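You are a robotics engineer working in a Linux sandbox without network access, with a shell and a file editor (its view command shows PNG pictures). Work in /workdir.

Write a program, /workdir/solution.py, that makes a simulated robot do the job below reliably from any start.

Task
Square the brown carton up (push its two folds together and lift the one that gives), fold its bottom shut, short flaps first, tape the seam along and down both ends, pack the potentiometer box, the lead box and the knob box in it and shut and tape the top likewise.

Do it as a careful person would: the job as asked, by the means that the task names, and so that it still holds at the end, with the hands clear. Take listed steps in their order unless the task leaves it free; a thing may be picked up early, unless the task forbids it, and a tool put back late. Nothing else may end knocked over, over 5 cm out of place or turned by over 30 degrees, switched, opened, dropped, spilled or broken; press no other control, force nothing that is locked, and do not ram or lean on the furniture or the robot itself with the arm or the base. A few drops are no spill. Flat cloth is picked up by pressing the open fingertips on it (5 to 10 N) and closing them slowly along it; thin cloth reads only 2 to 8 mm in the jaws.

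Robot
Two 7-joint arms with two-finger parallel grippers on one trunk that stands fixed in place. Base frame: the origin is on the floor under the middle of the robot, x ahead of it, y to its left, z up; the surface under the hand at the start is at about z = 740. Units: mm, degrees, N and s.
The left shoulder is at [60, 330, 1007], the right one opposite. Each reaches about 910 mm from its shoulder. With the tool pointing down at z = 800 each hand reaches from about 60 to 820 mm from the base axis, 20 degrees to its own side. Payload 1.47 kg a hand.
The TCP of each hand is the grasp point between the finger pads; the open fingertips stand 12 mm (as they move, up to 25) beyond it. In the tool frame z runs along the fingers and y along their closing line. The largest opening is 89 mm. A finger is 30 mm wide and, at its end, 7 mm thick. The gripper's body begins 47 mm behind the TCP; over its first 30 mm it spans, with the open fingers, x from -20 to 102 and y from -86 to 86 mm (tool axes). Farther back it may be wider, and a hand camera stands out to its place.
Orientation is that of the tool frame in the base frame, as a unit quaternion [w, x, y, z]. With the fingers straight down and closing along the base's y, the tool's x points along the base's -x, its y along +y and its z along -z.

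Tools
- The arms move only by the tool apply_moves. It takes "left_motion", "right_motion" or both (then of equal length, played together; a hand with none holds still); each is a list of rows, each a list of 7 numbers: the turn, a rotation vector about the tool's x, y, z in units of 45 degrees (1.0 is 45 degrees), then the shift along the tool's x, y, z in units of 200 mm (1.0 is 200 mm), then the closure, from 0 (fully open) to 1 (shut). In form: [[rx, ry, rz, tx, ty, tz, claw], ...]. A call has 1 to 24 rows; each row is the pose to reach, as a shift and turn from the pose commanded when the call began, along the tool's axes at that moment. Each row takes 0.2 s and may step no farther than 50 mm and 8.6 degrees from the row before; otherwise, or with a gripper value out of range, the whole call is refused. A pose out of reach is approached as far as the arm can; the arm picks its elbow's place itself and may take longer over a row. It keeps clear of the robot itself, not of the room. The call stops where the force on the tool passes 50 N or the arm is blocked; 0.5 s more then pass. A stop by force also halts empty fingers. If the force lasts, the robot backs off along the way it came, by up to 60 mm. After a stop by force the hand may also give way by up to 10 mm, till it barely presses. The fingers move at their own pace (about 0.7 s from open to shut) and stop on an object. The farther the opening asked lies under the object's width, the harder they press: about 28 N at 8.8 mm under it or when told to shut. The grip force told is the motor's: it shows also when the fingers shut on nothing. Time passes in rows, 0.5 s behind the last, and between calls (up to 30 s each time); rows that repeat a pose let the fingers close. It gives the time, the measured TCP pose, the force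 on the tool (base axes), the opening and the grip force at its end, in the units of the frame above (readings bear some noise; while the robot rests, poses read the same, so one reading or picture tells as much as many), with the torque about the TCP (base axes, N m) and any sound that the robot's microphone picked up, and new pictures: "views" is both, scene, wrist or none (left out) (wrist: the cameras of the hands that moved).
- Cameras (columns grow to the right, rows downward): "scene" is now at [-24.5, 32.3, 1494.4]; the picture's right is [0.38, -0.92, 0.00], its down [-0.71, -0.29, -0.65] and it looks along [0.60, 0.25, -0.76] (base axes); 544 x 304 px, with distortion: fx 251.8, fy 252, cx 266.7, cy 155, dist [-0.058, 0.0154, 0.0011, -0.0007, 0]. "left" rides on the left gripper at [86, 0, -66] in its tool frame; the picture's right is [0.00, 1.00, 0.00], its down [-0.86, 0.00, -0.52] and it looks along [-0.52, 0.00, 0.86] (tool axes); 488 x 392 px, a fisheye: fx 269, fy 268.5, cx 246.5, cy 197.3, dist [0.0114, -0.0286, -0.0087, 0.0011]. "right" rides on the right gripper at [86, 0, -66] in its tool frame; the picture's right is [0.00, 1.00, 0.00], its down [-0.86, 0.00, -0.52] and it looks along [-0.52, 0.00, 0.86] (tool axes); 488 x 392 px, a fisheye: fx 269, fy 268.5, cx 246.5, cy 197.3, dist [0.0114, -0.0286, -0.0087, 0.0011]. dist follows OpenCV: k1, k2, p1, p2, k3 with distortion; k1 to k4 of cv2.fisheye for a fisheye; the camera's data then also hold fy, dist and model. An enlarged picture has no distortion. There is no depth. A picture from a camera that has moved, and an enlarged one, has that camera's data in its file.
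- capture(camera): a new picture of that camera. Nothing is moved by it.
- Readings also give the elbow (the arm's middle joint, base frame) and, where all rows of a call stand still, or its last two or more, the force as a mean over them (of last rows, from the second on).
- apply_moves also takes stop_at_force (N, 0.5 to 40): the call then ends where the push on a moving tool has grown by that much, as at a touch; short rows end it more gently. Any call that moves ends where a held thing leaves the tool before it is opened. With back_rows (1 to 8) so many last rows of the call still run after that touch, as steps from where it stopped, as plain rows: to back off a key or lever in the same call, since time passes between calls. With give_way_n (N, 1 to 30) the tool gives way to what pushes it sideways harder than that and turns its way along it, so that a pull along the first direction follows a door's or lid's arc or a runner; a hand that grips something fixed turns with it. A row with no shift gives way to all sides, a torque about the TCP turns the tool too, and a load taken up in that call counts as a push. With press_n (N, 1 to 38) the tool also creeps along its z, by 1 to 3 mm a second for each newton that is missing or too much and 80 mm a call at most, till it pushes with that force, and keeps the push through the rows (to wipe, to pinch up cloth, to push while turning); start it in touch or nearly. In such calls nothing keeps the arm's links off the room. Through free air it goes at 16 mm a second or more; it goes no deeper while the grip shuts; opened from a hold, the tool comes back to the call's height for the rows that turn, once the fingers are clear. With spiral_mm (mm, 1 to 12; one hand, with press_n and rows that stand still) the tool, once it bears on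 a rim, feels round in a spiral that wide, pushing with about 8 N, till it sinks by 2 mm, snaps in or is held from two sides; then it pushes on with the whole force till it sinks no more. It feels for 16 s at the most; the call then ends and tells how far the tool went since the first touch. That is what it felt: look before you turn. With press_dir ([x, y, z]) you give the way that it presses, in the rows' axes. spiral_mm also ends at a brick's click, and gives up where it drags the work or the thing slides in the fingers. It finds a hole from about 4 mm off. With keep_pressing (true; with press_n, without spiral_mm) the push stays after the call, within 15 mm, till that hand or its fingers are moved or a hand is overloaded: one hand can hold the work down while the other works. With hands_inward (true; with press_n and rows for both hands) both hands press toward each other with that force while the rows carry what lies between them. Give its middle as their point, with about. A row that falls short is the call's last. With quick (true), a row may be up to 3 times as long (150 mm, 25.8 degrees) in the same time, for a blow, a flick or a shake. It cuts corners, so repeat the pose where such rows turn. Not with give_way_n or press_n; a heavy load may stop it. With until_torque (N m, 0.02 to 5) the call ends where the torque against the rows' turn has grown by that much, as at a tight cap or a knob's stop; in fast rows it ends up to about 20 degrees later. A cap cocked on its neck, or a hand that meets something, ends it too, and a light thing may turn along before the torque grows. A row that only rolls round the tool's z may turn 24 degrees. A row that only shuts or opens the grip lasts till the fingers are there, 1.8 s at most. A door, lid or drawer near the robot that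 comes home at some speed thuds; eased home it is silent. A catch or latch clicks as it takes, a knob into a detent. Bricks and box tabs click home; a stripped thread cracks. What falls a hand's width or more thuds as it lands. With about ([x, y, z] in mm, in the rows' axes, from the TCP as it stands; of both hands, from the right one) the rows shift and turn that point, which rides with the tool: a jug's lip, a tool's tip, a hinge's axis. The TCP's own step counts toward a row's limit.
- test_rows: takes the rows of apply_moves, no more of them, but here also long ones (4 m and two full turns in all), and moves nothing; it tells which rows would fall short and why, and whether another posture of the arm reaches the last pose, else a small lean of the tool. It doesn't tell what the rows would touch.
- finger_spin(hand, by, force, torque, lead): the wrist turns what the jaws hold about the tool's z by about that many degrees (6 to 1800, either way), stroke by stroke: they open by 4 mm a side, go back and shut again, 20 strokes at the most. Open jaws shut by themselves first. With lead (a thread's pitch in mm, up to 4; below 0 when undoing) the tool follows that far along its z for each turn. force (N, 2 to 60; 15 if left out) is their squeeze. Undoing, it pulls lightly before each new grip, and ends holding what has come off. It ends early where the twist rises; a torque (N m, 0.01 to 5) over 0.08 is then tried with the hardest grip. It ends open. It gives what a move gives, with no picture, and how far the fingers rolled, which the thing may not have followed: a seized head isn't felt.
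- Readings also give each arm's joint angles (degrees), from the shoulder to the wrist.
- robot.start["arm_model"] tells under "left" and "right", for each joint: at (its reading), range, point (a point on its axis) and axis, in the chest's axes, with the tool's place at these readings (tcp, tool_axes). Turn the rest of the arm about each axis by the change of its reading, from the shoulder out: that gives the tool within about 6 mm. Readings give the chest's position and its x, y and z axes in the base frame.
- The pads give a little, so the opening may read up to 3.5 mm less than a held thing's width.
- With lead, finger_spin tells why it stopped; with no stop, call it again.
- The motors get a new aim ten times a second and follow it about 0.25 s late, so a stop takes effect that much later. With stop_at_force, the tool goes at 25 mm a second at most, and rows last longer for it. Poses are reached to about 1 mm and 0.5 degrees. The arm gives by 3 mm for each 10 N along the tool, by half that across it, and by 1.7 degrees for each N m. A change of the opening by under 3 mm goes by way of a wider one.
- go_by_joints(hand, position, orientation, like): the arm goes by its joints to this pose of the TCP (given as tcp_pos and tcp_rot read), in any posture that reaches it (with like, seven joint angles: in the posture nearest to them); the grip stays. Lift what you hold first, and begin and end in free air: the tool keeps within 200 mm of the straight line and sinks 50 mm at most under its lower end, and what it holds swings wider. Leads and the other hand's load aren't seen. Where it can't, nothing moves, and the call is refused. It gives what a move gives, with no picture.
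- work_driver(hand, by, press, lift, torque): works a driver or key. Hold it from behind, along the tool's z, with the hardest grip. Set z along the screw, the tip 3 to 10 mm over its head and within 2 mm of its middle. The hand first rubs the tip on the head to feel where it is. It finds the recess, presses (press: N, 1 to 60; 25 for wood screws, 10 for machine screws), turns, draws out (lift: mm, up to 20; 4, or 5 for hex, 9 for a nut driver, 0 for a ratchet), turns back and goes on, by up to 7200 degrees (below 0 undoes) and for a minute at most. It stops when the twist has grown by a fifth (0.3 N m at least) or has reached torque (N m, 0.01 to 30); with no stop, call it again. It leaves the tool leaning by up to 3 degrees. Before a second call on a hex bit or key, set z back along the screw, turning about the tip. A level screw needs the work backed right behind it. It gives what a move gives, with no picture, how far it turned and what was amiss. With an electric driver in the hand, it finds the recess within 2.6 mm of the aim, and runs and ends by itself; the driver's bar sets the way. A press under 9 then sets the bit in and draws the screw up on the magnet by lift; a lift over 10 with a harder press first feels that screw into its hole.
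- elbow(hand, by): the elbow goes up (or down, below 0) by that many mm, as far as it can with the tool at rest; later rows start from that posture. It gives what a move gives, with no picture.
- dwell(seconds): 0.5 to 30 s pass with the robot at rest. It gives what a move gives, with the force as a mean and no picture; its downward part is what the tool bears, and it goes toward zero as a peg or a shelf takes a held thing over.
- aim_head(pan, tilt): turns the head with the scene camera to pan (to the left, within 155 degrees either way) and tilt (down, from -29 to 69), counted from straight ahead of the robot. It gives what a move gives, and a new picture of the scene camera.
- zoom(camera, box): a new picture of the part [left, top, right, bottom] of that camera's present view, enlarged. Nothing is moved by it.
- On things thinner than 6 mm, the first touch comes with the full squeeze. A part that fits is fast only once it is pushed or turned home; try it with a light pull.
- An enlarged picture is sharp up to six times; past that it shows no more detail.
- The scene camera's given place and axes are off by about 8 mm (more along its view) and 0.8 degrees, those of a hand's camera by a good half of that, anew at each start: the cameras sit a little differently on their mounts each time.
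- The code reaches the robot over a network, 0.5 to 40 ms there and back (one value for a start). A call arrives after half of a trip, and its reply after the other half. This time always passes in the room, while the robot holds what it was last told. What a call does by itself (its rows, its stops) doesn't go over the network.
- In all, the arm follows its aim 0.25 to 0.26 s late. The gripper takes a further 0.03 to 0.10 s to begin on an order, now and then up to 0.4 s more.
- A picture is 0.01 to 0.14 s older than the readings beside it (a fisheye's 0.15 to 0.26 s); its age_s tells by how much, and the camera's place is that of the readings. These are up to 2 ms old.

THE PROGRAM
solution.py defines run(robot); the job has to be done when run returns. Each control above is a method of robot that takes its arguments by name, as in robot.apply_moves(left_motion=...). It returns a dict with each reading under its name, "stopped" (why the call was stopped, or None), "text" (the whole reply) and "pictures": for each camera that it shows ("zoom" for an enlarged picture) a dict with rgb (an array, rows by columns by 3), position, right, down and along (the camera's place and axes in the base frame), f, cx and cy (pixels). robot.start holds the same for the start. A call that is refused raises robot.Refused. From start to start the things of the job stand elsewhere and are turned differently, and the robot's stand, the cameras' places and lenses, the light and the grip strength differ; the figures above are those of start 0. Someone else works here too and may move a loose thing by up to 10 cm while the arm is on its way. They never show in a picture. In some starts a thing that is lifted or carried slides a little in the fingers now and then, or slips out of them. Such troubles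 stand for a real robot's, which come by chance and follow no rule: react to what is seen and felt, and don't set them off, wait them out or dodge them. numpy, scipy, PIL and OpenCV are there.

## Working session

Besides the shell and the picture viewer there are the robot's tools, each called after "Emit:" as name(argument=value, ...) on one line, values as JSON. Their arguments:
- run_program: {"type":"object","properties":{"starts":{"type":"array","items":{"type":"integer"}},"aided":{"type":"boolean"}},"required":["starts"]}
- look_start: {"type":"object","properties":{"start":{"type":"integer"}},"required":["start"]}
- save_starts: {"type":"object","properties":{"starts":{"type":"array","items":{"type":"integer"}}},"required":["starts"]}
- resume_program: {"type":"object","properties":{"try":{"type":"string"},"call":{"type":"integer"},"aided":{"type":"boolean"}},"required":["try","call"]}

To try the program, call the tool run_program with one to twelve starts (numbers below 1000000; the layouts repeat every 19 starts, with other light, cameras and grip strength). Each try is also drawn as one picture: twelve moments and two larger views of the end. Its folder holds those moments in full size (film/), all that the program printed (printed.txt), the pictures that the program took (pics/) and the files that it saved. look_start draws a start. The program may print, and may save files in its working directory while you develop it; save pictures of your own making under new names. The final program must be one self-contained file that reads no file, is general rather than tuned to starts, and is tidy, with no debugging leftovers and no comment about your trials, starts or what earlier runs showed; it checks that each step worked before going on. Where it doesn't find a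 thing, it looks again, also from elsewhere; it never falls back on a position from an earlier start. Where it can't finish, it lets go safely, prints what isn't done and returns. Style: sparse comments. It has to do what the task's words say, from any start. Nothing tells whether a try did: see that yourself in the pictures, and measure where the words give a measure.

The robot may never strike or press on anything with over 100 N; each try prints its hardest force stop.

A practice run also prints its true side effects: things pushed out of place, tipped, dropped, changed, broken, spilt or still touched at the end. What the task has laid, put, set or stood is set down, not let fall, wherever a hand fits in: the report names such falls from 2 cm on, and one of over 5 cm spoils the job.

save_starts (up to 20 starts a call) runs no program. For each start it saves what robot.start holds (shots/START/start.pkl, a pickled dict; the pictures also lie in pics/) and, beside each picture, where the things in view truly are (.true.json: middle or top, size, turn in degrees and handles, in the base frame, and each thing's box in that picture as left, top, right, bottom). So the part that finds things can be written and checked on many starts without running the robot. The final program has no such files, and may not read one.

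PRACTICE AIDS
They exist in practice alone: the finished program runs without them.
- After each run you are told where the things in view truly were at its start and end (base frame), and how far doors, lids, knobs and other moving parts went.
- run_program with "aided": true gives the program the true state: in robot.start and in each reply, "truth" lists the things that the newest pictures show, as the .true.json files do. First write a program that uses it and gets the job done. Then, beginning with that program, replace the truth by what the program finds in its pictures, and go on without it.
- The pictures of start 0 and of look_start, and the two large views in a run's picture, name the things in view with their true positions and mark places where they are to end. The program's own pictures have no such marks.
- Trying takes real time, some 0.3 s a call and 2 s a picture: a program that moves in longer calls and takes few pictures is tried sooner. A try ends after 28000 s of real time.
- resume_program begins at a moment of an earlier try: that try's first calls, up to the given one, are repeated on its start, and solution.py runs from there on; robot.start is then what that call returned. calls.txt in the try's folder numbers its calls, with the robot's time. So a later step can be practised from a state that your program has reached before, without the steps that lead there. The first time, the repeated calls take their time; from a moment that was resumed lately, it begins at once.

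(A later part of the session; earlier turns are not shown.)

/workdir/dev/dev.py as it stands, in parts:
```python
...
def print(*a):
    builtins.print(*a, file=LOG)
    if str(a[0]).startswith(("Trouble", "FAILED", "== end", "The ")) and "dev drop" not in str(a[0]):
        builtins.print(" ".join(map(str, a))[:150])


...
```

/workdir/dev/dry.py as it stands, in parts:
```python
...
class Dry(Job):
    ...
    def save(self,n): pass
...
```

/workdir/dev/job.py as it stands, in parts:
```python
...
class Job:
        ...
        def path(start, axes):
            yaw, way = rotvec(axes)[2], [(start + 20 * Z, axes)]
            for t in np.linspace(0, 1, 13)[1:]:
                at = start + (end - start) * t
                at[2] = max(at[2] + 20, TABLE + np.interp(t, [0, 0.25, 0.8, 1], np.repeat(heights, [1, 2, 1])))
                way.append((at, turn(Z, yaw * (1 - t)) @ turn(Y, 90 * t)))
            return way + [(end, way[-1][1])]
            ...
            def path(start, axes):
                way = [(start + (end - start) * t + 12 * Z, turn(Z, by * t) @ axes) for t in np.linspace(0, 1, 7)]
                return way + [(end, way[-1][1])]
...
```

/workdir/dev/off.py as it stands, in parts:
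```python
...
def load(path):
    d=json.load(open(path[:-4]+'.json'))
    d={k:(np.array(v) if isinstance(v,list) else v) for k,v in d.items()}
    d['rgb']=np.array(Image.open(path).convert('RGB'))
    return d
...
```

Emit:
run_program(starts=[300,301,302,303,304,305,306,307,308,309,310,311])

```text
start 300: the program ran to its end; ended at 881 s after 495 calls; force stops 0; side effects: none; picture: runs/070_start300/film.png
truly, at the start (base frame, mm): brown carton middle [442.0, -21.0, 742.0], turned -106.0 degrees; potentiometer box middle [440.0, 246.0, 760.0], turned 152.0 degrees; brown carton inside top [399.0, -9.0, 818.0], turned -106.0 degrees; lead box middle [659.0, 375.0, 760.0], turned 166.0 degrees; knob box middle [675.0, 253.0, 760.0], turned 17.0 degrees; brown carton front bottom flap middle [356.0, 4.0, 742.0], turned to 0.0 degrees (shut 90.0, open 0.0); brown carton left wall middle [452.0, 13.0, 748.0], turned to 2.0 degrees (shut 90.0, open 0.0); brown carton left bottom flap middle [370.0, 36.0, 748.0], turned to 0.0 degrees (shut 90.0, open 0.0); brown carton back wall middle [400.0, -165.0, 751.0], turned to 178.0 degrees (shut 90.0, open 0.0); brown carton back bottom flap middle [315.0, -140.0, 751.0], turned to 0.0 degrees (shut 90.0, open 0.0); brown carton left top flap middle [533.0, -11.0, 748.0], turned to 0.0 degrees (shut 90.0, open 0.0); brown carton front top flap middle [527.0, -46.0, 742.0], turned to 0.0 degrees (shut 90.0, open 0.0); brown carton back top flap middle [485.0, -190.0, 751.0], turned to 0.0 degrees (shut 90.0, open 0.0)
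truly, at the end (base frame, mm): brown carton middle [515.0, -43.0, 792.0], turned 180.0 degrees; brown carton back top flap middle [510.0, 73.0, 844.0], turned to 89.3 degrees (shut 90.0, open 0.0); brown carton right top flap middle [439.0, 36.0, 839.0], turned to 89.7 degrees (shut 90.0, open 0.0)
truly, parts that move: brown carton front bottom flap turns from 90 (shut) to 0 (open) degrees: 0 at the start, 0 to 90.4 on the way, 90 at the end; brown carton left wall turns from 90 (shut) to 0 (open) degrees: 2 at the start, 2 to 135 on the way, 87.6 at the end; brown carton left bottom flap turns from 90 (shut) to 0 (open) degrees: 0 at the start, 0 to 161.6 on the way, 89.7 at the end; brown carton back wall turns from 90 (shut) to 0 (open) degrees: 178 at the start, 45 to 178 on the way, 92.4 at the end; brown carton back bottom flap turns from 90 (shut) to 0 (open) degrees: 0 at the start, 0 to 90.4 on the way, 90 at the end; brown carton left top flap turns from 90 (shut) to 0 (open) degrees: 0 at the start, -0.6 to 108.1 on the way, 89.7 at the end; brown carton front top flap turns from 90 (shut) to 0 (open) degrees: 0 at the start, -71.9 to 89.5 on the way, 89.4 at the end; brown carton back top flap turns from 90 (shut) to 0 (open) degrees: 0 at the start, -70.5 to 89.3 on the way, 89.3 at the end
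Trouble: a move was stopped: stopped (right hand): the held thing left the tool; the commanded pose is now the measured one
The carton is packed and taped.

start 301: the program ran to its end; ended at 939 s after 522 calls; force stops 0; side effects: none; picture: runs/070_start301/film.png
truly, at the start (base frame, mm): brown carton middle [554.0, -17.0, 742.0], turned -75.0 degrees; potentiometer box middle [438.0, 361.0, 760.0], turned 174.0 degrees; brown carton inside top [511.0, -29.0, 818.0], turned -75.0 degrees; lead box middle [489.0, 243.0, 760.0], turned -81.0 degrees; knob box middle [660.0, 322.0, 760.0], turned -27.0 degrees; brown carton left bottom flap middle [463.0, -5.0, 748.0], turned to 0.0 degrees (shut 90.0, open 0.0); brown carton front bottom flap middle [469.0, -40.0, 742.0], turned to 0.0 degrees (shut 90.0, open 0.0); brown carton left wall middle [545.0, 17.0, 748.0], turned to 2.0 degrees (shut 90.0, open 0.0); brown carton back bottom flap middle [507.0, -185.0, 751.0], turned to 0.0 degrees (shut 90.0, open 0.0); brown carton left top flap middle [628.0, 38.0, 748.0], turned to 0.0 degrees (shut 90.0, open 0.0); brown carton back wall middle [593.0, -162.0, 751.0], turned to 178.0 degrees (shut 90.0, open 0.0); brown carton front top flap middle [640.0, 5.0, 742.0], turned to 0.0 degrees (shut 90.0, open 0.0); brown carton back top flap middle [679.0, -139.0, 751.0], turned to 0.0 degrees (shut 90.0, open 0.0)
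truly, at the end (base frame, mm): brown carton middle [515.0, -40.0, 792.0], turned 179.0 degrees; brown carton back top flap middle [509.0, 76.0, 843.0], turned to 89.9 degrees (shut 90.0, open 0.0); brown carton right top flap middle [438.0, 39.0, 839.0], turned to 89.7 degrees (shut 90.0, open 0.0)
truly, parts that move: brown carton left bottom flap turns from 90 (shut) to 0 (open) degrees: 0 at the start, 0 to 159.3 on the way, 89.7 at the end; brown carton front bottom flap turns from 90 (shut) to 0 (open) degrees: 0 at the start, 0 to 90.4 on the way, 90 at the end; brown carton left wall turns from 90 (shut) to 0 (open) degrees: 2 at the start, 2 to 135 on the way, 87.4 at the end; brown carton back bottom flap turns from 90 (shut) to 0 (open) degrees: 0 at the start, 0 to 90.5 on the way, 90 at the end; brown carton left top flap turns from 90 (shut) to 0 (open) degrees: 0 at the start, -0.9 to 102.2 on the way, 89.7 at the end; brown carton back wall turns from 90 (shut) to 0 (open) degrees: 178 at the start, 45 to 178 on the way, 92.6 at the end; brown carton front top flap turns from 90 (shut) to 0 (open) degrees: 0 at the start, -71.4 to 90.1 on the way, 90 at the end; brown carton back top flap turns from 90 (shut) to 0 (open) degrees: 0 at the start, -69.9 to 89.9 on the way, 89.9 at the end
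The carton is packed and taped.

start 302: the program ran to its end; ended at 874 s after 475 calls; force stops 0; side effects: none; picture: runs/070_start302/film.png
truly, at the start (base frame, mm): brown carton middle [468.0, 87.0, 742.0], turned -90.0 degrees; potentiometer box middle [353.0, 400.0, 760.0], turned 176.0 degrees; brown carton inside top [423.0, 87.0, 818.0], turned -90.0 degrees; lead box middle [492.0, 354.0, 760.0], turned 101.0 degrees; knob box middle [649.0, 271.0, 760.0], turned 50.0 degrees; brown carton back wall middle [468.0, -62.0, 751.0], turned to 178.0 degrees (shut 90.0, open 0.0); brown carton back top flap middle [557.0, -63.0, 751.0], turned to 0.0 degrees (shut 90.0, open 0.0); brown carton front top flap middle [557.0, 87.0, 742.0], turned to 0.0 degrees (shut 90.0, open 0.0); brown carton left wall middle [468.0, 123.0, 748.0], turned to 2.0 degrees (shut 90.0, open 0.0); brown carton left top flap middle [553.0, 123.0, 748.0], turned to 0.0 degrees (shut 90.0, open 0.0); brown carton back bottom flap middle [379.0, -62.0, 751.0], turned to 0.0 degrees (shut 90.0, open 0.0); brown carton front bottom flap middle [379.0, 87.0, 742.0], turned to 0.0 degrees (shut 90.0, open 0.0); brown carton left bottom flap middle [383.0, 123.0, 748.0], turned to 0.0 degrees (shut 90.0, open 0.0); carton leaflet middle [847.0, 12.0, 873.0], turned -90.0 degrees; red tape gun middle [497.0, -324.0, 769.0], turned 10.0 degrees
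truly, at the end (base frame, mm): brown carton middle [519.0, -42.0, 792.0], turned -180.0 degrees; brown carton back top flap middle [512.0, 73.0, 843.0], turned to 89.9 degrees (shut 90.0, open 0.0); brown carton right top flap middle [442.0, 35.0, 839.0], turned to 89.7 degrees (shut 90.0, open 0.0)
truly, parts that move: brown carton back wall turns from 90 (shut) to 0 (open) degrees: 178 at the start, 45 to 178 on the way, 92.6 at the end; brown carton back top flap turns from 90 (shut) to 0 (open) degrees: 0 at the start, -70.4 to 89.9 on the way, 89.9 at the end; brown carton front top flap turns from 90 (shut) to 0 (open) degrees: 0 at the start, -70.7 to 90.1 on the way, 90 at the end; brown carton left wall turns from 90 (shut) to 0 (open) degrees: 2 at the start, 2 to 135 on the way, 87.4 at the end; brown carton left top flap turns from 90 (shut) to 0 (open) degrees: 0 at the start, 0 to 104.8 on the way, 89.7 at the end; brown carton back bottom flap turns from 90 (shut) to 0 (open) degrees: 0 at the start, 0 to 90.5 on the way, 90 at the end; brown carton front bottom flap turns from 90 (shut) to 0 (open) degrees: 0 at the start, 0 to 90.4 on the way, 90 at the end; brown carton left bottom flap turns from 90 (shut) to 0 (open) degrees: 0 at the start, 0 to 159.3 on the way, 89.7 at the end
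Trouble: a move was stopped: stopped in row 8 (right hand): the held thing left the tool; the commanded pose is now the measured one
The carton is packed and taped.

start 303: the program ran to its end; ended at 877 s after 480 calls; force stops 0; side effects: none; picture: runs/070_start303/film.png
truly, at the start (base frame, mm): brown carton middle [576.0, 62.0, 742.0], turned -87.0 degrees; potentiometer box middle [616.0, 397.0, 760.0], turned 94.0 degrees; brown carton inside top [531.0, 60.0, 818.0], turned -87.0 degrees; lead box middle [715.0, 262.0, 760.0], turned 34.0 degrees; knob box middle [782.0, 390.0, 760.0], turned -137.0 degrees; brown carton back bottom flap middle [494.0, -92.0, 751.0], turned to 0.0 degrees (shut 90.0, open 0.0); brown carton front bottom flap middle [487.0, 57.0, 742.0], turned to 0.0 degrees (shut 90.0, open 0.0); brown carton left bottom flap middle [489.0, 93.0, 748.0], turned to 0.0 degrees (shut 90.0, open 0.0); brown carton back wall middle [583.0, -88.0, 751.0], turned to 178.0 degrees (shut 90.0, open 0.0); brown carton left wall middle [574.0, 97.0, 748.0], turned to 2.0 degrees (shut 90.0, open 0.0); brown carton back top flap middle [672.0, -83.0, 751.0], turned to 0.0 degrees (shut 90.0, open 0.0); brown carton front top flap middle [664.0, 66.0, 742.0], turned to 0.0 degrees (shut 90.0, open 0.0); brown carton left top flap middle [659.0, 101.0, 748.0], turned to 0.0 degrees (shut 90.0, open 0.0)
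truly, at the end (base frame, mm): brown carton middle [527.0, -47.0, 792.0], turned -179.0 degrees; brown carton back top flap middle [520.0, 68.0, 843.0], turned to 90.0 degrees (shut 90.0, open 0.0); brown carton right top flap middle [449.0, 30.0, 839.0], turned to 89.7 degrees (shut 90.0, open 0.0)
truly, parts that move: brown carton back bottom flap turns from 90 (shut) to 0 (open) degrees: 0 at the start, 0 to 90.3 on the way, 90 at the end; brown carton front bottom flap turns from 90 (shut) to 0 (open) degrees: 0 at the start, 0 to 90.4 on the way, 90 at the end; brown carton left bottom flap turns from 90 (shut) to 0 (open) degrees: 0 at the start, 0 to 158.4 on the way, 89.7 at the end; brown carton back wall turns from 90 (shut) to 0 (open) degrees: 178 at the start, 45 to 178 on the way, 92.5 at the end; brown carton left wall turns from 90 (shut) to 0 (open) degrees: 2 at the start, 2 to 135 on the way, 87.5 at the end; brown carton back top flap turns from 90 (shut) to 0 (open) degrees: 0 at the start, -72.1 to 90 on the way, 90 at the end; brown carton front top flap turns from 90 (shut) to 0 (open) degrees: 0 at the start, -68.9 to 90 on the way, 90 at the end; brown carton left top flap turns from 90 (shut) to 0 (open) degrees: 0 at the start, 0 to 103.8 on the way, 89.7 at the end
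The carton is packed and taped.

start 304: the program ran to its end; ended at 863 s after 486 calls; force stops 0; side effects: none; picture: runs/070_start304/film.png
truly, at the start (base frame, mm): brown carton middle [515.0, 99.0, 742.0], turned -76.0 degrees; potentiometer box middle [518.0, 340.0, 760.0], turned -14.0 degrees; brown carton inside top [472.0, 89.0, 818.0], turned -76.0 degrees; lead box middle [495.0, 498.0, 760.0], turned 79.0 degrees; knob box middle [719.0, 398.0, 760.0], turned -140.0 degrees; brown carton back bottom flap middle [464.0, -67.0, 751.0], turned to 0.0 degrees (shut 90.0, open 0.0); brown carton front bottom flap middle [429.0, 78.0, 742.0], turned to 0.0 degrees (shut 90.0, open 0.0); brown carton back wall middle [551.0, -47.0, 751.0], turned to 178.0 degrees (shut 90.0, open 0.0); brown carton left bottom flap middle [425.0, 113.0, 748.0], turned to 0.0 degrees (shut 90.0, open 0.0); brown carton left wall middle [507.0, 133.0, 748.0], turned to 2.0 degrees (shut 90.0, open 0.0); brown carton back top flap middle [637.0, -26.0, 751.0], turned to 0.0 degrees (shut 90.0, open 0.0); brown carton front top flap middle [602.0, 120.0, 742.0], turned to 0.0 degrees (shut 90.0, open 0.0); brown carton left top flap middle [590.0, 153.0, 748.0], turned to 0.0 degrees (shut 90.0, open 0.0); red tape gun middle [521.0, -255.0, 769.0], turned 25.0 degrees; carton leaflet middle [835.0, -7.0, 873.0], turned -97.0 degrees
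truly, at the end (base frame, mm): brown carton middle [522.0, -47.0, 792.0], turned -179.0 degrees; brown carton back top flap middle [514.0, 68.0, 843.0], turned to 90.1 degrees (shut 90.0, open 0.0); brown carton right top flap middle [444.0, 30.0, 839.0], turned to 89.8 degrees (shut 90.0, open 0.0)
truly, parts that move: brown carton back bottom flap turns from 90 (shut) to 0 (open) degrees: 0 at the start, 0 to 90.5 on the way, 90 at the end; brown carton front bottom flap turns from 90 (shut) to 0 (open) degrees: 0 at the start, 0 to 90.4 on the way, 90 at the end; brown carton back wall turns from 90 (shut) to 0 (open) degrees: 178 at the start, 45 to 178 on the way, 92.6 at the end; brown carton left bottom flap turns from 90 (shut) to 0 (open) degrees: 0 at the start, 0 to 158.5 on the way, 89.7 at the end; brown carton left wall turns from 90 (shut) to 0 (open) degrees: 2 at the start, 2 to 135 on the way, 87.4 at the end; brown carton back top flap turns from 90 (shut) to 0 (open) degrees: 0 at the start, -69.7 to 90.1 on the way, 90.1 at the end; brown carton front top flap turns from 90 (shut) to 0 (open) degrees: 0 at the start, -70.6 to 90.1 on the way, 90.1 at the end; brown carton left top flap turns from 90 (shut) to 0 (open) degrees: 0 at the start, 0 to 105.8 on the way, 89.8 at the end
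The carton is packed and taped.

start 305: the program ran to its end; ended at 880 s after 515 calls; force stops 0; side effects: none; picture: runs/070_start305/film.png
truly, at the start (base frame, mm): brown carton middle [533.0, 57.0, 742.0], turned -101.0 degrees; potentiometer box middle [474.0, 269.0, 760.0], turned -62.0 degrees; brown carton inside top [489.0, 66.0, 818.0], turned -101.0 degrees; lead box middle [701.0, 204.0, 760.0], turned -17.0 degrees; knob box middle [679.0, 357.0, 760.0], turned -95.0 degrees; brown carton back bottom flap middle [418.0, -73.0, 751.0], turned to 0.0 degrees (shut 90.0, open 0.0); brown carton back wall middle [505.0, -90.0, 751.0], turned to 178.0 degrees (shut 90.0, open 0.0); brown carton back top flap middle [593.0, -106.0, 751.0], turned to 0.0 degrees (shut 90.0, open 0.0); brown carton front bottom flap middle [446.0, 74.0, 742.0], turned to 0.0 degrees (shut 90.0, open 0.0); brown carton left bottom flap middle [456.0, 108.0, 748.0], turned to 0.0 degrees (shut 90.0, open 0.0); brown carton left wall middle [539.0, 92.0, 748.0], turned to 2.0 degrees (shut 90.0, open 0.0); brown carton front top flap middle [620.0, 41.0, 742.0], turned to 0.0 degrees (shut 90.0, open 0.0); brown carton left top flap middle [623.0, 76.0, 748.0], turned to 0.0 degrees (shut 90.0, open 0.0); red tape gun middle [547.0, -374.0, 769.0], turned 10.0 degrees
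truly, at the end (base frame, mm): brown carton middle [519.0, -45.0, 792.0], turned 179.0 degrees; brown carton back top flap middle [515.0, 71.0, 843.0], turned to 89.5 degrees (shut 90.0, open 0.0); brown carton right top flap middle [443.0, 35.0, 839.0], turned to 89.7 degrees (shut 90.0, open 0.0)
truly, parts that move: brown carton back bottom flap turns from 90 (shut) to 0 (open) degrees: 0 at the start, 0 to 90.6 on the way, 90 at the end; brown carton back wall turns from 90 (shut) to 0 (open) degrees: 178 at the start, 45 to 178 on the way, 92.6 at the end; brown carton back top flap turns from 90 (shut) to 0 (open) degrees: 0 at the start, -72.5 to 89.5 on the way, 89.5 at the end; brown carton front bottom flap turns from 90 (shut) to 0 (open) degrees: 0 at the start, 0 to 90.4 on the way, 90 at the end; brown carton left bottom flap turns from 90 (shut) to 0 (open) degrees: 0 at the start, 0 to 159.8 on the way, 89.7 at the end; brown carton left wall turns from 90 (shut) to 0 (open) degrees: 2 at the start, 2 to 135 on the way, 87.4 at the end; brown carton front top flap turns from 90 (shut) to 0 (open) degrees: 0 at the start, -71.4 to 89.6 on the way, 89.5 at the end; brown carton left top flap turns from 90 (shut) to 0 (open) degrees: 0 at the start, -0.9 to 106.1 on the way, 89.7 at the end
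The carton is packed and taped.

start 306: the program ran to its end; ended at 864 s after 472 calls; force stops 0; side effects: none; picture: runs/070_start306/film.png
truly, at the start (base frame, mm): brown carton middle [488.0, 153.0, 742.0], turned -86.0 degrees; potentiometer box middle [382.0, 337.0, 760.0], turned 104.0 degrees; brown carton inside top [444.0, 150.0, 818.0], turned -86.0 degrees; lead box middle [595.0, 304.0, 760.0], turned -1.0 degrees; knob box middle [603.0, 405.0, 760.0], turned 16.0 degrees; brown carton back bottom flap middle [409.0, -2.0, 751.0], turned to 0.0 degrees (shut 90.0, open 0.0); brown carton back wall middle [498.0, 4.0, 751.0], turned to 178.0 degrees (shut 90.0, open 0.0); brown carton left wall middle [486.0, 188.0, 748.0], turned to 2.0 degrees (shut 90.0, open 0.0); brown carton front bottom flap middle [400.0, 147.0, 742.0], turned to 0.0 degrees (shut 90.0, open 0.0); brown carton left bottom flap middle [401.0, 183.0, 748.0], turned to 0.0 degrees (shut 90.0, open 0.0); brown carton left top flap middle [571.0, 194.0, 748.0], turned to 0.0 degrees (shut 90.0, open 0.0); brown carton back top flap middle [587.0, 10.0, 751.0], turned to 0.0 degrees (shut 90.0, open 0.0); brown carton front top flap middle [577.0, 159.0, 742.0], turned to 0.0 degrees (shut 90.0, open 0.0)
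truly, at the end (base frame, mm): brown carton middle [516.0, -43.0, 792.0], turned 180.0 degrees; brown carton back top flap middle [510.0, 73.0, 843.0], turned to 89.9 degrees (shut 90.0, open 0.0); brown carton right top flap middle [439.0, 36.0, 839.0], turned to 89.8 degrees (shut 90.0, open 0.0)
truly, parts that move: brown carton back bottom flap turns from 90 (shut) to 0 (open) degrees: 0 at the start, 0 to 90.6 on the way, 90 at the end; brown carton back wall turns from 90 (shut) to 0 (open) degrees: 178 at the start, 45 to 178 on the way, 92.6 at the end; brown carton left wall turns from 90 (shut) to 0 (open) degrees: 2 at the start, 2 to 135 on the way, 87.4 at the end; brown carton front bottom flap turns from 90 (shut) to 0 (open) degrees: 0 at the start, 0 to 90.4 on the way, 90 at the end; brown carton left bottom flap turns from 90 (shut) to 0 (open) degrees: 0 at the start, 0 to 162.6 on the way, 89.7 at the end; brown carton left top flap turns from 90 (shut) to 0 (open) degrees: 0 at the start, -0.4 to 106.6 on the way, 89.8 at the end; brown carton back top flap turns from 90 (shut) to 0 (open) degrees: 0 at the start, -70.6 to 89.9 on the way, 89.9 at the end; brown carton front top flap turns from 90 (shut) to 0 (open) degrees: 0 at the start, -72.5 to 90.2 on the way, 90.1 at the end
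The carton is packed and taped.

start 307: the program ran to its end; ended at 848 s after 473 calls; force stops 0; side effects: none; picture: runs/070_start307/film.png
truly, at the start (base frame, mm): brown carton middle [418.0, 37.0, 742.0], turned -90.0 degrees; potentiometer box middle [280.0, 212.0, 760.0], turned 80.0 degrees; brown carton inside top [373.0, 37.0, 818.0], turned -90.0 degrees; lead box middle [473.0, 255.0, 760.0], turned 47.0 degrees; knob box middle [639.0, 287.0, 760.0], turned -114.0 degrees; brown carton back top flap middle [507.0, -113.0, 751.0], turned to 0.0 degrees (shut 90.0, open 0.0); brown carton front top flap middle [507.0, 37.0, 742.0], turned to 0.0 degrees (shut 90.0, open 0.0); brown carton back wall middle [418.0, -112.0, 751.0], turned to 178.0 degrees (shut 90.0, open 0.0); brown carton left top flap middle [503.0, 73.0, 748.0], turned to 0.0 degrees (shut 90.0, open 0.0); brown carton left wall middle [418.0, 73.0, 748.0], turned to 2.0 degrees (shut 90.0, open 0.0); carton leaflet middle [797.0, -38.0, 873.0], turned -90.0 degrees; brown carton back bottom flap middle [329.0, -112.0, 751.0], turned to 0.0 degrees (shut 90.0, open 0.0); brown carton front bottom flap middle [329.0, 37.0, 742.0], turned to 0.0 degrees (shut 90.0, open 0.0); brown carton left bottom flap middle [333.0, 73.0, 748.0], turned to 0.0 degrees (shut 90.0, open 0.0); red tape gun middle [447.0, -374.0, 769.0], turned 10.0 degrees
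truly, at the end (base frame, mm): brown carton middle [520.0, -42.0, 792.0], turned -179.0 degrees; brown carton back top flap middle [512.0, 73.0, 844.0], turned to 89.0 degrees (shut 90.0, open 0.0); brown carton right top flap middle [442.0, 35.0, 839.0], turned to 89.7 degrees (shut 90.0, open 0.0)
truly, parts that move: brown carton back top flap turns from 90 (shut) to 0 (open) degrees: 0 at the start, -71.9 to 89 on the way, 89 at the end; brown carton front top flap turns from 90 (shut) to 0 (open) degrees: 0 at the start, -71.7 to 89.1 on the way, 89.1 at the end; brown carton back wall turns from 90 (shut) to 0 (open) degrees: 178 at the start, 45 to 178 on the way, 92.6 at the end; brown carton left top flap turns from 90 (shut) to 0 (open) degrees: 0 at the start, -0.1 to 106.2 on the way, 89.7 at the end; brown carton left wall turns from 90 (shut) to 0 (open) degrees: 2 at the start, 2 to 135 on the way, 87.4 at the end; brown carton back bottom flap turns from 90 (shut) to 0 (open) degrees: 0 at the start, 0 to 90.6 on the way, 90 at the end; brown carton front bottom flap turns from 90 (shut) to 0 (open) degrees: 0 at the start, 0 to 90.4 on the way, 90 at the end; brown carton left bottom flap turns from 90 (shut) to 0 (open) degrees: 0 at the start, 0 to 161.7 on the way, 89.7 at the end
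The carton is packed and taped.

start 308: the program ran to its end; ended at 841 s after 457 calls; force stops 0; side effects: none; picture: runs/070_start308/film.png
truly, at the start (base frame, mm): brown carton middle [427.0, 153.0, 742.0], turned -94.0 degrees; potentiometer box middle [356.0, 445.0, 760.0], turned -150.0 degrees; brown carton inside top [382.0, 156.0, 818.0], turned -94.0 degrees; lead box middle [499.0, 401.0, 760.0], turned 47.0 degrees; knob box middle [619.0, 473.0, 760.0], turned -107.0 degrees; brown carton back top flap middle [504.0, -3.0, 751.0], turned to 0.0 degrees (shut 90.0, open 0.0); brown carton back wall middle [415.0, 3.0, 751.0], turned to 178.0 degrees (shut 90.0, open 0.0); brown carton back bottom flap middle [327.0, 10.0, 751.0], turned to 0.0 degrees (shut 90.0, open 0.0); red tape gun middle [509.0, -178.0, 769.0], turned -2.0 degrees; brown carton front top flap middle [515.0, 146.0, 742.0], turned to 0.0 degrees (shut 90.0, open 0.0); brown carton left top flap middle [514.0, 181.0, 748.0], turned to 0.0 degrees (shut 90.0, open 0.0); brown carton left wall middle [430.0, 188.0, 748.0], turned to 2.0 degrees (shut 90.0, open 0.0); brown carton front bottom flap middle [338.0, 160.0, 742.0], turned to 0.0 degrees (shut 90.0, open 0.0); brown carton left bottom flap middle [345.0, 194.0, 748.0], turned to 0.0 degrees (shut 90.0, open 0.0); carton leaflet middle [817.0, -50.0, 873.0], turned -98.0 degrees
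truly, at the end (base frame, mm): brown carton middle [522.0, -40.0, 792.0], turned -179.0 degrees; brown carton back top flap middle [514.0, 75.0, 843.0], turned to 90.0 degrees (shut 90.0, open 0.0); brown carton right top flap middle [444.0, 38.0, 839.0], turned to 89.7 degrees (shut 90.0, open 0.0)
truly, parts that move: brown carton back top flap turns from 90 (shut) to 0 (open) degrees: 0 at the start, -75.2 to 90.1 on the way, 90 at the end; brown carton back wall turns from 90 (shut) to 0 (open) degrees: 178 at the start, 45 to 178 on the way, 92.6 at the end; brown carton back bottom flap turns from 90 (shut) to 0 (open) degrees: 0 at the start, 0 to 90 on the way, 90 at the end; brown carton front top flap turns from 90 (shut) to 0 (open) degrees: 0 at the start, -71.5 to 90.1 on the way, 90 at the end; brown carton left top flap turns from 90 (shut) to 0 (open) degrees: 0 at the start, -0.8 to 106.4 on the way, 89.7 at the end; brown carton left wall turns from 90 (shut) to 0 (open) degrees: 2 at the start, 2 to 135 on the way, 87.4 at the end; brown carton front bottom flap turns from 90 (shut) to 0 (open) degrees: 0 at the start, 0 to 90.1 on the way, 90 at the end; brown carton left bottom flap turns from 90 (shut) to 0 (open) degrees: 0 at the start, 0 to 163 on the way, 89.7 at the end
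The carton is packed and taped.

start 309: the program ran to its end; ended at 848 s after 477 calls; force stops 0; side effects: none; picture: runs/070_start309/film.png
truly, at the start (base frame, mm): potentiometer box middle [399.0, 385.0, 760.0], turned -99.0 degrees; brown carton inside top [513.0, 53.0, 818.0], turned -108.0 degrees; lead box middle [393.0, 209.0, 760.0], turned 16.0 degrees; knob box middle [561.0, 241.0, 760.0], turned -44.0 degrees; brown carton back bottom flap middle [424.0, -75.0, 751.0], turned to 0.0 degrees (shut 90.0, open 0.0); brown carton back wall middle [508.0, -103.0, 751.0], turned to 178.0 degrees (shut 90.0, open 0.0); brown carton front bottom flap middle [471.0, 67.0, 742.0], turned to 0.0 degrees (shut 90.0, open 0.0); brown carton back top flap middle [593.0, -131.0, 751.0], turned to 0.0 degrees (shut 90.0, open 0.0); brown carton left bottom flap middle [486.0, 99.0, 748.0], turned to 0.0 degrees (shut 90.0, open 0.0); brown carton left wall middle [567.0, 72.0, 748.0], turned to 2.0 degrees (shut 90.0, open 0.0); brown carton front top flap middle [640.0, 11.0, 742.0], turned to 0.0 degrees (shut 90.0, open 0.0); brown carton left top flap middle [647.0, 45.0, 748.0], turned to 0.0 degrees (shut 90.0, open 0.0); carton leaflet middle [841.0, -24.0, 873.0], turned -85.0 degrees; red tape gun middle [487.0, -413.0, 769.0], turned 10.0 degrees
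truly, at the end (base frame, mm): brown carton middle [519.0, -47.0, 792.0], turned -179.0 degrees; brown carton back top flap middle [511.0, 68.0, 844.0], turned to 88.4 degrees (shut 90.0, open 0.0); brown carton right top flap middle [441.0, 30.0, 839.0], turned to 89.6 degrees (shut 90.0, open 0.0)
truly, parts that move: brown carton back bottom flap turns from 90 (shut) to 0 (open) degrees: 0 at the start, 0 to 90.6 on the way, 90 at the end; brown carton back wall turns from 90 (shut) to 0 (open) degrees: 178 at the start, 45 to 178 on the way, 92.3 at the end; brown carton front bottom flap turns from 90 (shut) to 0 (open) degrees: 0 at the start, 0 to 90.4 on the way, 90 at the end; brown carton back top flap turns from 90 (shut) to 0 (open) degrees: 0 at the start, -68.6 to 88.4 on the way, 88.4 at the end; brown carton left bottom flap turns from 90 (shut) to 0 (open) degrees: 0 at the start, 0 to 162 on the way, 89.7 at the end; brown carton left wall turns from 90 (shut) to 0 (open) degrees: 2 at the start, 2 to 135 on the way, 87.7 at the end; brown carton front top flap turns from 90 (shut) to 0 (open) degrees: 0 at the start, -70.7 to 88.6 on the way, 88.5 at the end; brown carton left top flap turns from 90 (shut) to 0 (open) degrees: 0 at the start, -0.2 to 105 on the way, 89.6 at the end
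The carton is packed and taped.

start 310: the program ran to its end; ended at 914 s after 512 calls; force stops 0; side effects: none; picture: runs/070_start310/film.png
truly, at the start (base frame, mm): brown carton middle [475.0, 9.0, 742.0], turned -77.0 degrees; potentiometer box middle [450.0, 393.0, 760.0], turned 82.0 degrees; brown carton inside top [432.0, -1.0, 818.0], turned -77.0 degrees; lead box middle [447.0, 210.0, 760.0], turned 81.0 degrees; knob box middle [641.0, 286.0, 760.0], turned 20.0 degrees; brown carton front top flap middle [562.0, 30.0, 742.0], turned to 0.0 degrees (shut 90.0, open 0.0); brown carton left top flap middle [550.0, 63.0, 748.0], turned to 0.0 degrees (shut 90.0, open 0.0); brown carton back top flap middle [596.0, -116.0, 751.0], turned to 0.0 degrees (shut 90.0, open 0.0); brown carton left wall middle [467.0, 43.0, 748.0], turned to 2.0 degrees (shut 90.0, open 0.0); brown carton back wall middle [510.0, -136.0, 751.0], turned to 178.0 degrees (shut 90.0, open 0.0); brown carton front bottom flap middle [389.0, -11.0, 742.0], turned to 0.0 degrees (shut 90.0, open 0.0); brown carton left bottom flap middle [384.0, 24.0, 748.0], turned to 0.0 degrees (shut 90.0, open 0.0); brown carton back bottom flap middle [424.0, -157.0, 751.0], turned to 0.0 degrees (shut 90.0, open 0.0); carton leaflet middle [877.0, 47.0, 873.0], turned -90.0 degrees; red tape gun middle [465.0, -403.0, 769.0], turned 16.0 degrees
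truly, at the end (base frame, mm): brown carton middle [520.0, -54.0, 792.0], turned -180.0 degrees; brown carton back top flap middle [513.0, 61.0, 843.0], turned to 90.0 degrees (shut 90.0, open 0.0)
truly, parts that move: brown carton front top flap turns from 90 (shut) to 0 (open) degrees: 0 at the start, -71.6 to 90.3 on the way, 90.2 at the end; brown carton left top flap turns from 90 (shut) to 0 (open) degrees: 0 at the start, 0 to 107.6 on the way, 89.8 at the end; brown carton back top flap turns from 90 (shut) to 0 (open) degrees: 0 at the start, -70.9 to 90.1 on the way, 90 at the end; brown carton left wall turns from 90 (shut) to 0 (open) degrees: 2 at the start, 2 to 135 on the way, 87.4 at the end; brown carton back wall turns from 90 (shut) to 0 (open) degrees: 178 at the start, 45 to 178 on the way, 92.6 at the end; brown carton front bottom flap turns from 90 (shut) to 0 (open) degrees: 0 at the start, 0 to 90.4 on the way, 90 at the end; brown carton left bottom flap turns from 90 (shut) to 0 (open) degrees: 0 at the start, 0 to 160.1 on the way, 89.7 at the end; brown carton back bottom flap turns from 90 (shut) to 0 (open) degrees: 0 at the start, 0 to 90.4 on the way, 90 at the end
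Trouble: a move was stopped: stopped in row 5 (left hand): the force on the tool changed by as much as was asked; the commanded pose now lies on the row's line, as far along as the tool got
The carton is packed and taped.

start 311: the program ran to its end; ended at 861 s after 481 calls; force stops 0; side effects: none; picture: runs/070_start311/film.png
truly, at the start (base frame, mm): brown carton middle [387.0, 84.0, 742.0], turned -53.0 degrees; potentiometer box middle [322.0, 373.0, 760.0], turned 35.0 degrees; brown carton inside top [352.0, 57.0, 818.0], turned -53.0 degrees; lead box middle [499.0, 290.0, 760.0], turned 115.0 degrees; knob box middle [621.0, 297.0, 760.0], turned -51.0 degrees; brown carton back wall middle [478.0, -35.0, 751.0], turned to 178.0 degrees (shut 90.0, open 0.0); brown carton back top flap middle [549.0, 19.0, 751.0], turned to 0.0 degrees (shut 90.0, open 0.0); brown carton front top flap middle [458.0, 138.0, 742.0], turned to 0.0 degrees (shut 90.0, open 0.0); brown carton back bottom flap middle [408.0, -89.0, 751.0], turned to 0.0 degrees (shut 90.0, open 0.0); brown carton left wall middle [366.0, 112.0, 748.0], turned to 2.0 degrees (shut 90.0, open 0.0); brown carton left top flap middle [434.0, 164.0, 748.0], turned to 0.0 degrees (shut 90.0, open 0.0); brown carton front bottom flap middle [317.0, 30.0, 742.0], turned to 0.0 degrees (shut 90.0, open 0.0); brown carton left bottom flap middle [299.0, 61.0, 748.0], turned to 0.0 degrees (shut 90.0, open 0.0); carton leaflet middle [762.0, -34.0, 873.0], turned -106.0 degrees
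truly, at the end (base frame, mm): brown carton middle [495.0, -46.0, 792.0], turned -179.0 degrees; brown carton back top flap middle [487.0, 69.0, 843.0], turned to 89.9 degrees (shut 90.0, open 0.0)
truly, parts that move: brown carton back wall turns from 90 (shut) to 0 (open) degrees: 178 at the start, 45 to 178 on the way, 92.6 at the end; brown carton back top flap turns from 90 (shut) to 0 (open) degrees: 0 at the start, -70.8 to 90 on the way, 89.9 at the end; brown carton front top flap turns from 90 (shut) to 0 (open) degrees: 0 at the start, -71 to 90.1 on the way, 90 at the end; brown carton back bottom flap turns from 90 (shut) to 0 (open) degrees: 0 at the start, 0 to 90.6 on the way, 90 at the end; brown carton left wall turns from 90 (shut) to 0 (open) degrees: 2 at the start, 2 to 135 on the way, 87.4 at the end; brown carton left top flap turns from 90 (shut) to 0 (open) degrees: 0 at the start, -0.6 to 103.6 on the way, 89.7 at the end; brown carton front bottom flap turns from 90 (shut) to 0 (open) degrees: 0 at the start, 0 to 90.4 on the way, 90 at the end; brown carton left bottom flap turns from 90 (shut) to 0 (open) degrees: 0 at the start, 0 to 160.6 on the way, 89.7 at the end
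The carton is packed and taped.
```

```bash
cd /workdir && cp solution.py solution_070.py && ls runs/070_start300 runs/070_start300/film && python3 -c "
from PIL import Image
print(Image.open('runs/070_start300/film.png').size)"; cat dev/mont.py; grep -n "Trouble\|stopped" runs/070_start3*/printed.txt | cut -c1-200
```

```text
runs/070_start300:
calls.txt
film
film.png
pics
printed.txt
solution.py

runs/070_start300/film:
00_0s.png
01_31s.png
02_52s.png
03_106s.png
04_181s.png
05_287s.png
06_400s.png
07_535s.png
08_564s.png
09_626s.png
10_740s.png
11_881s.png
(1280, 1000)
import sys
from PIL import Image, ImageDraw
import os
def main(out, cols, files, scale=1.0):
    ims=[Image.open(f).convert('RGB') for f in files]
    if scale!=1: ims=[i.resize((int(i.width*scale),int(i.height*scale)),Image.LANCZOS) for i in ims]
    W=max(i.width for i in ims);H=max(i.height for i in ims)
    rows=(len(ims)+cols-1)//cols
    im=Image.new('RGB',(W*cols,H*rows))
    d=ImageDraw.Draw(im)
    for k,i in enumerate(ims):
        im.paste(i,((k%cols)*W,(k//cols)*H))
        d.text(((k%cols)*W+2,(k//cols)*H+2),os.path.basename(files[k])[:-4],fill=(255,255,0))
    im.save(out)
if __name__=='__main__':
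    main('/tmp/m.png',int(sys.argv[1]),sys.argv[3:],float(sys.argv[2]))
runs/070_start300/printed.txt:1:Trouble: a move was stopped: stopped (right hand): the held thing left the tool; the commanded pose is now the measured one
runs/070_start302/printed.txt:1:Trouble: a move was stopped: stopped in row 8 (right hand): the held thing left the tool; the commanded pose is now the measured one
runs/070_start310/printed.txt:1:Trouble: a move was stopped: stopped in row 5 (left hand): the force on the tool changed by as much as was asked; the commanded pose now lies on the row's line, as far 
```

View /workdir/runs/070_start300/film.png

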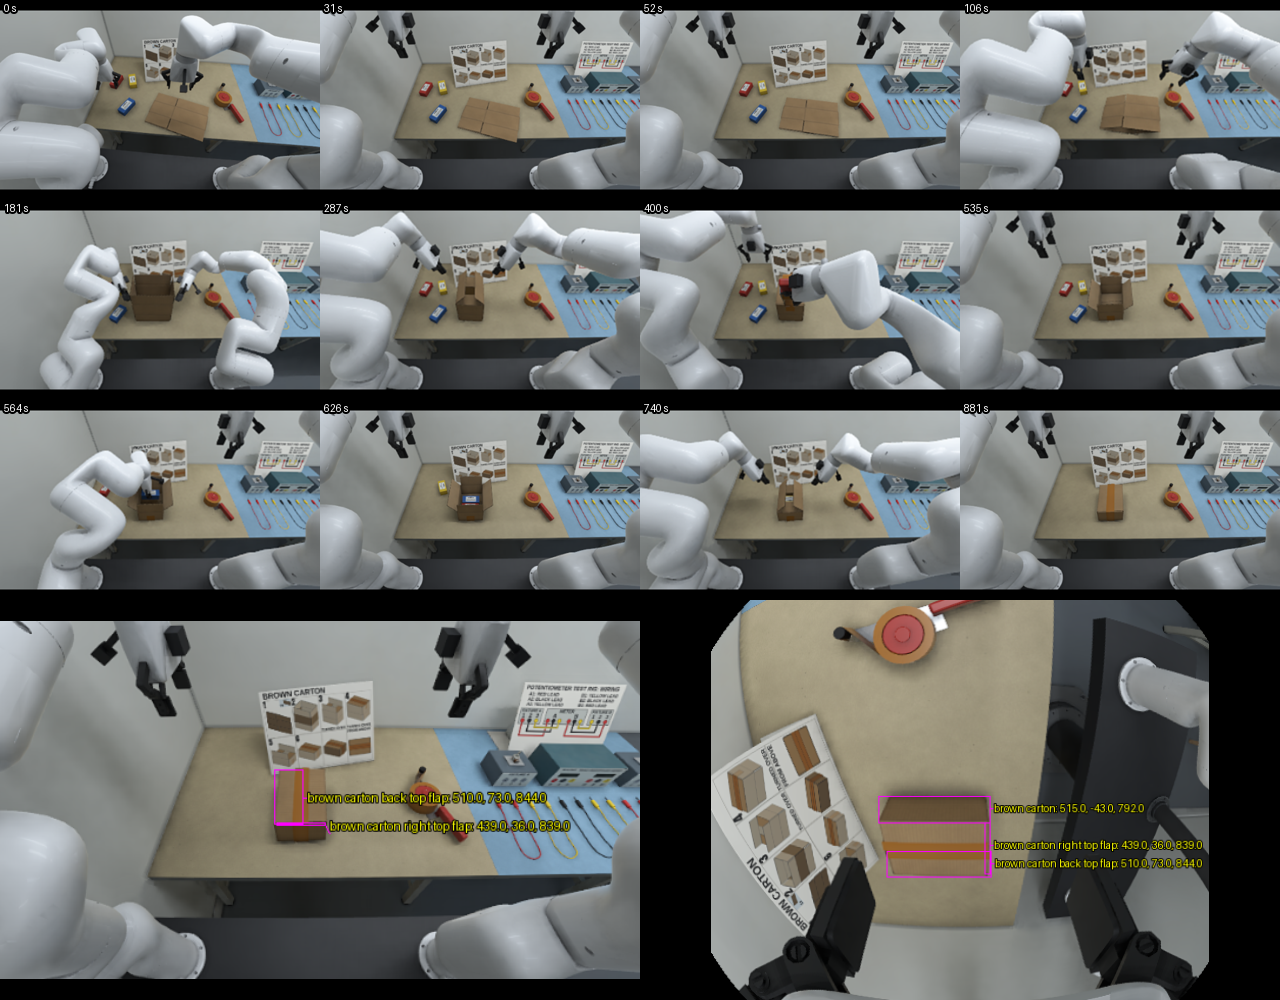

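```bash
cd /workdir && ls runs/070_start300/pics | tail -14; tail -12 runs/070_start300/calls.txt | cut -c1-160; ls runs/070_start300/pics | wc -l
```

```text
483_zoom.json
483_zoom.png
484_left.json
484_left.png
485_zoom.json
485_zoom.png
513_left.json
513_left.png
543_zoom.json
543_zoom.png
544_zoom.json
544_zoom.png
545_zoom.json
545_zoom.png
484 856.8 s go_by_joints
485 859.7 s apply_moves
486 861.3 s go_by_joints
487 865.0 s apply_moves
488 868.8 s apply_moves
489 870.7 s apply_moves
490 873.6 s apply_moves
491 877.5 s apply_moves
492 881.3 s go_by_joints
493 881.3 s zoom
494 881.4 s zoom
495 881.5 s zoom
274
```

```bash
cd /workdir && cat > /tmp/chk.py <<'E'
import sys,glob,os,json
sys.path.insert(0,'/workdir/dev')
import numpy as np
from PIL import Image, ImageDraw
run=sys.argv[1]; kind=sys.argv[2]
ds=sorted(glob.glob(f'/workdir/runs/{run}_start*'))
ims=[]
for d in ds:
    z=sorted(glob.glob(d+'/pics/*_zoom.png')); l=sorted(glob.glob(d+'/pics/*_left.png'))
    if kind=='top': f=z[-2]
    if kind=='far': f=l[-1]
    im=Image.open(f).convert('RGB')
    if kind=='top':
        w,h=im.size; im=im.crop((w//2-h//2,0,w//2+h//2,h)).resize((320,320))
    else: im=im.resize((366,294))
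    ImageDraw.Draw(im).text((3,3),d[-3:]+' '+os.path.basename(f),fill=(255,255,0)); ims.append(im)
W,H=ims[0].size
o=Image.new('RGB',(W*4,H*((len(ims)+3)//4)))
for k,i in enumerate(ims): o.paste(i,((k%4)*W,(k//4)*H))
o.save(f'/tmp/{kind}.png')
E
python3 /tmp/chk.py 070 top && python3 /tmp/chk.py 070 far && echo ok
```

```text
ok
```

View /tmp/top.png

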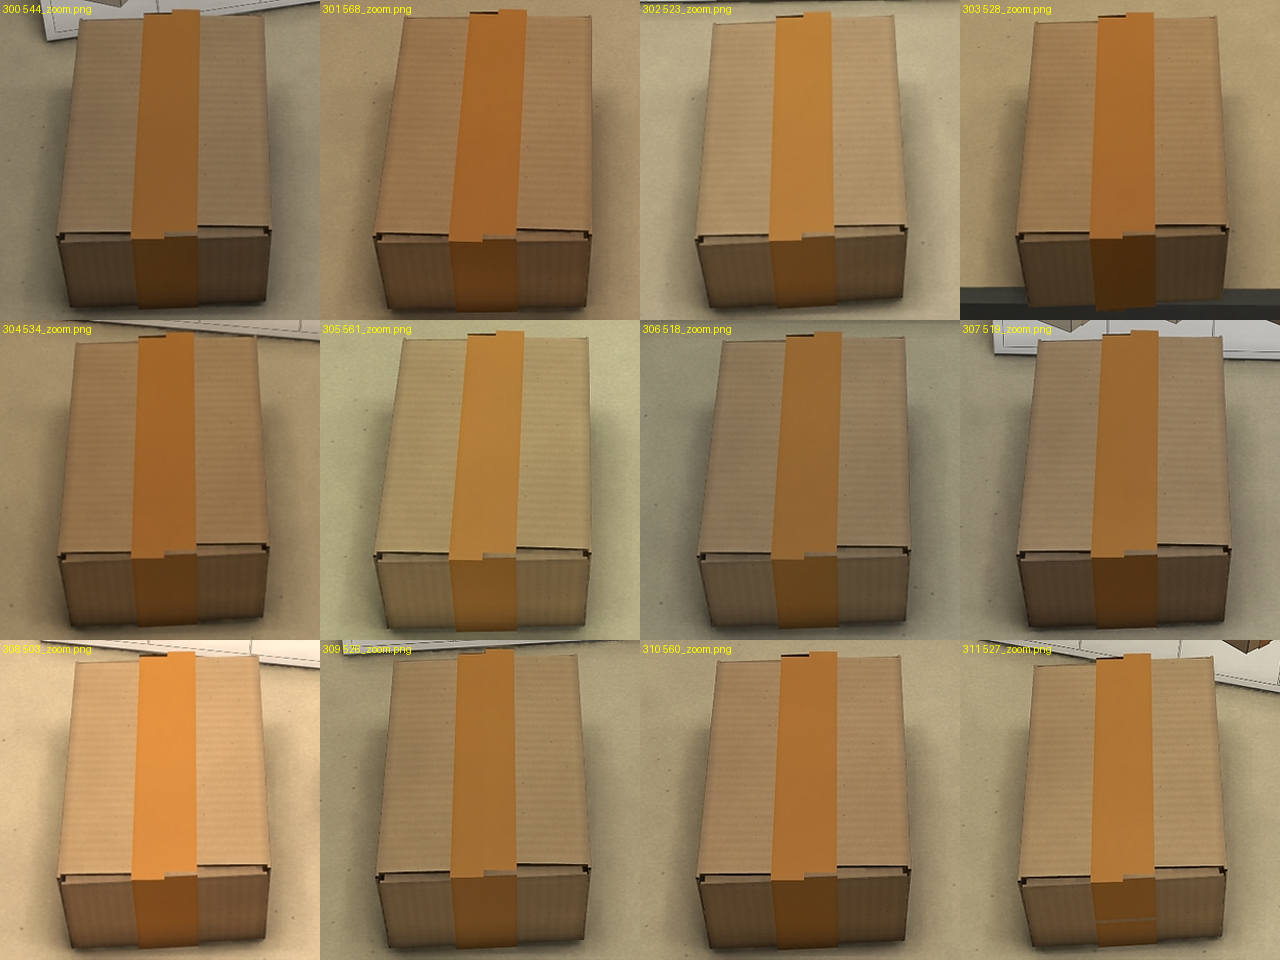

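View /tmp/far.png

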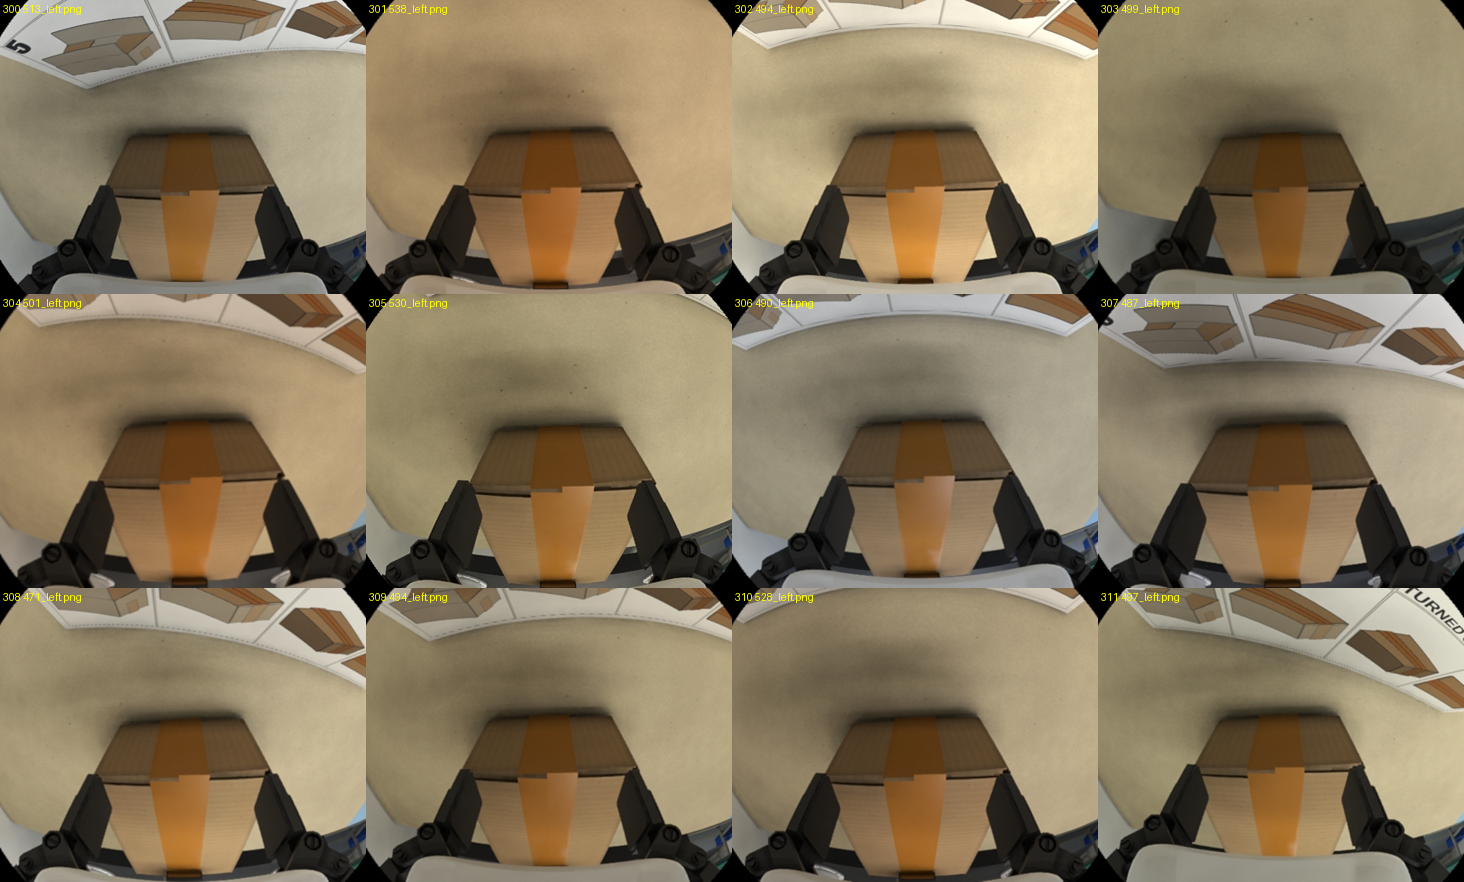

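```bash
cd /workdir && cat > /tmp/chk2.py <<'E'
import sys,glob,os,json
import numpy as np
from PIL import Image, ImageDraw
run=sys.argv[1]
ims=[]
for d in sorted(glob.glob(f'/workdir/runs/{run}_start*')):
    best=None
    for f in sorted(glob.glob(d+'/pics/*_zoom.json')):
        j=json.load(open(f)); p=j.get('position') or j.get('pos')
        if p is None: print(j.keys()); sys.exit()
        if p[0]>200 and p[1]>100 and p[2]>1150:
            im=np.asarray(Image.open(f[:-4]+'png').convert('RGB')).astype(float)+4
            a,b=np.log(im[...,0]/im[...,1]),np.log(im[...,1]/im[...,2])
            h,w=a.shape
            best=f[:-4]+'png' if ((b-2*a>0.5)&(b>0.7))[h//5:-h//5,w//5:-w//5].mean()>0.003 else best
    im=Image.open(best).convert('RGB').resize((320,257))
    ImageDraw.Draw(im).text((3,3),d[-3:]+' '+os.path.basename(best),fill=(255,255,0)); ims.append(im)
W,H=ims[0].size
o=Image.new('RGB',(W*4,H*((len(ims)+3)//4)))
for k,i in enumerate(ims): o.paste(i,((k%4)*W,(k//4)*H))
o.save('/tmp/in.png')
E
python3 /tmp/chk2.py 070 && echo ok; for s in 300 302 310; do echo == $s; awk '{print $4}' runs/070_start$s/calls.txt | sort | uniq -c | tr '\n' ' '; ls runs/070_start$s/film | tr '\n' ' '; echo; done; head -5 runs/070_start310/calls.txt
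```

```text
ok
== 300
      1 aim_head     264 apply_moves      34 capture       6 dwell      91 go_by_joints      99 zoom 00_0s.png 01_31s.png 02_52s.png 03_106s.png 04_181s.png 05_287s.png 06_400s.png 07_535s.png 08_564s.png 09_626s.png 10_740s.png 11_881s.png 
== 302
      1 aim_head     250 apply_moves      34 capture       6 dwell      86 go_by_joints      98 zoom 00_0s.png 01_32s.png 02_60s.png 03_126s.png 04_175s.png 05_278s.png 06_387s.png 07_524s.png 08_553s.png 09_625s.png 10_736s.png 11_874s.png 
== 310
      1 aim_head     269 apply_moves      37 capture       6 dwell      92 go_by_joints     107 zoom 00_0s.png 01_31s.png 02_63s.png 03_132s.png 04_210s.png 05_332s.png 06_442s.png 07_502s.png 08_565s.png 09_649s.png 10_779s.png 11_914s.png 
1 5.4 s go_by_joints
2 7.0 s go_by_joints
3 11.3 s go_by_joints
4 12.2 s apply_moves
5 13.4 s go_by_joints
```

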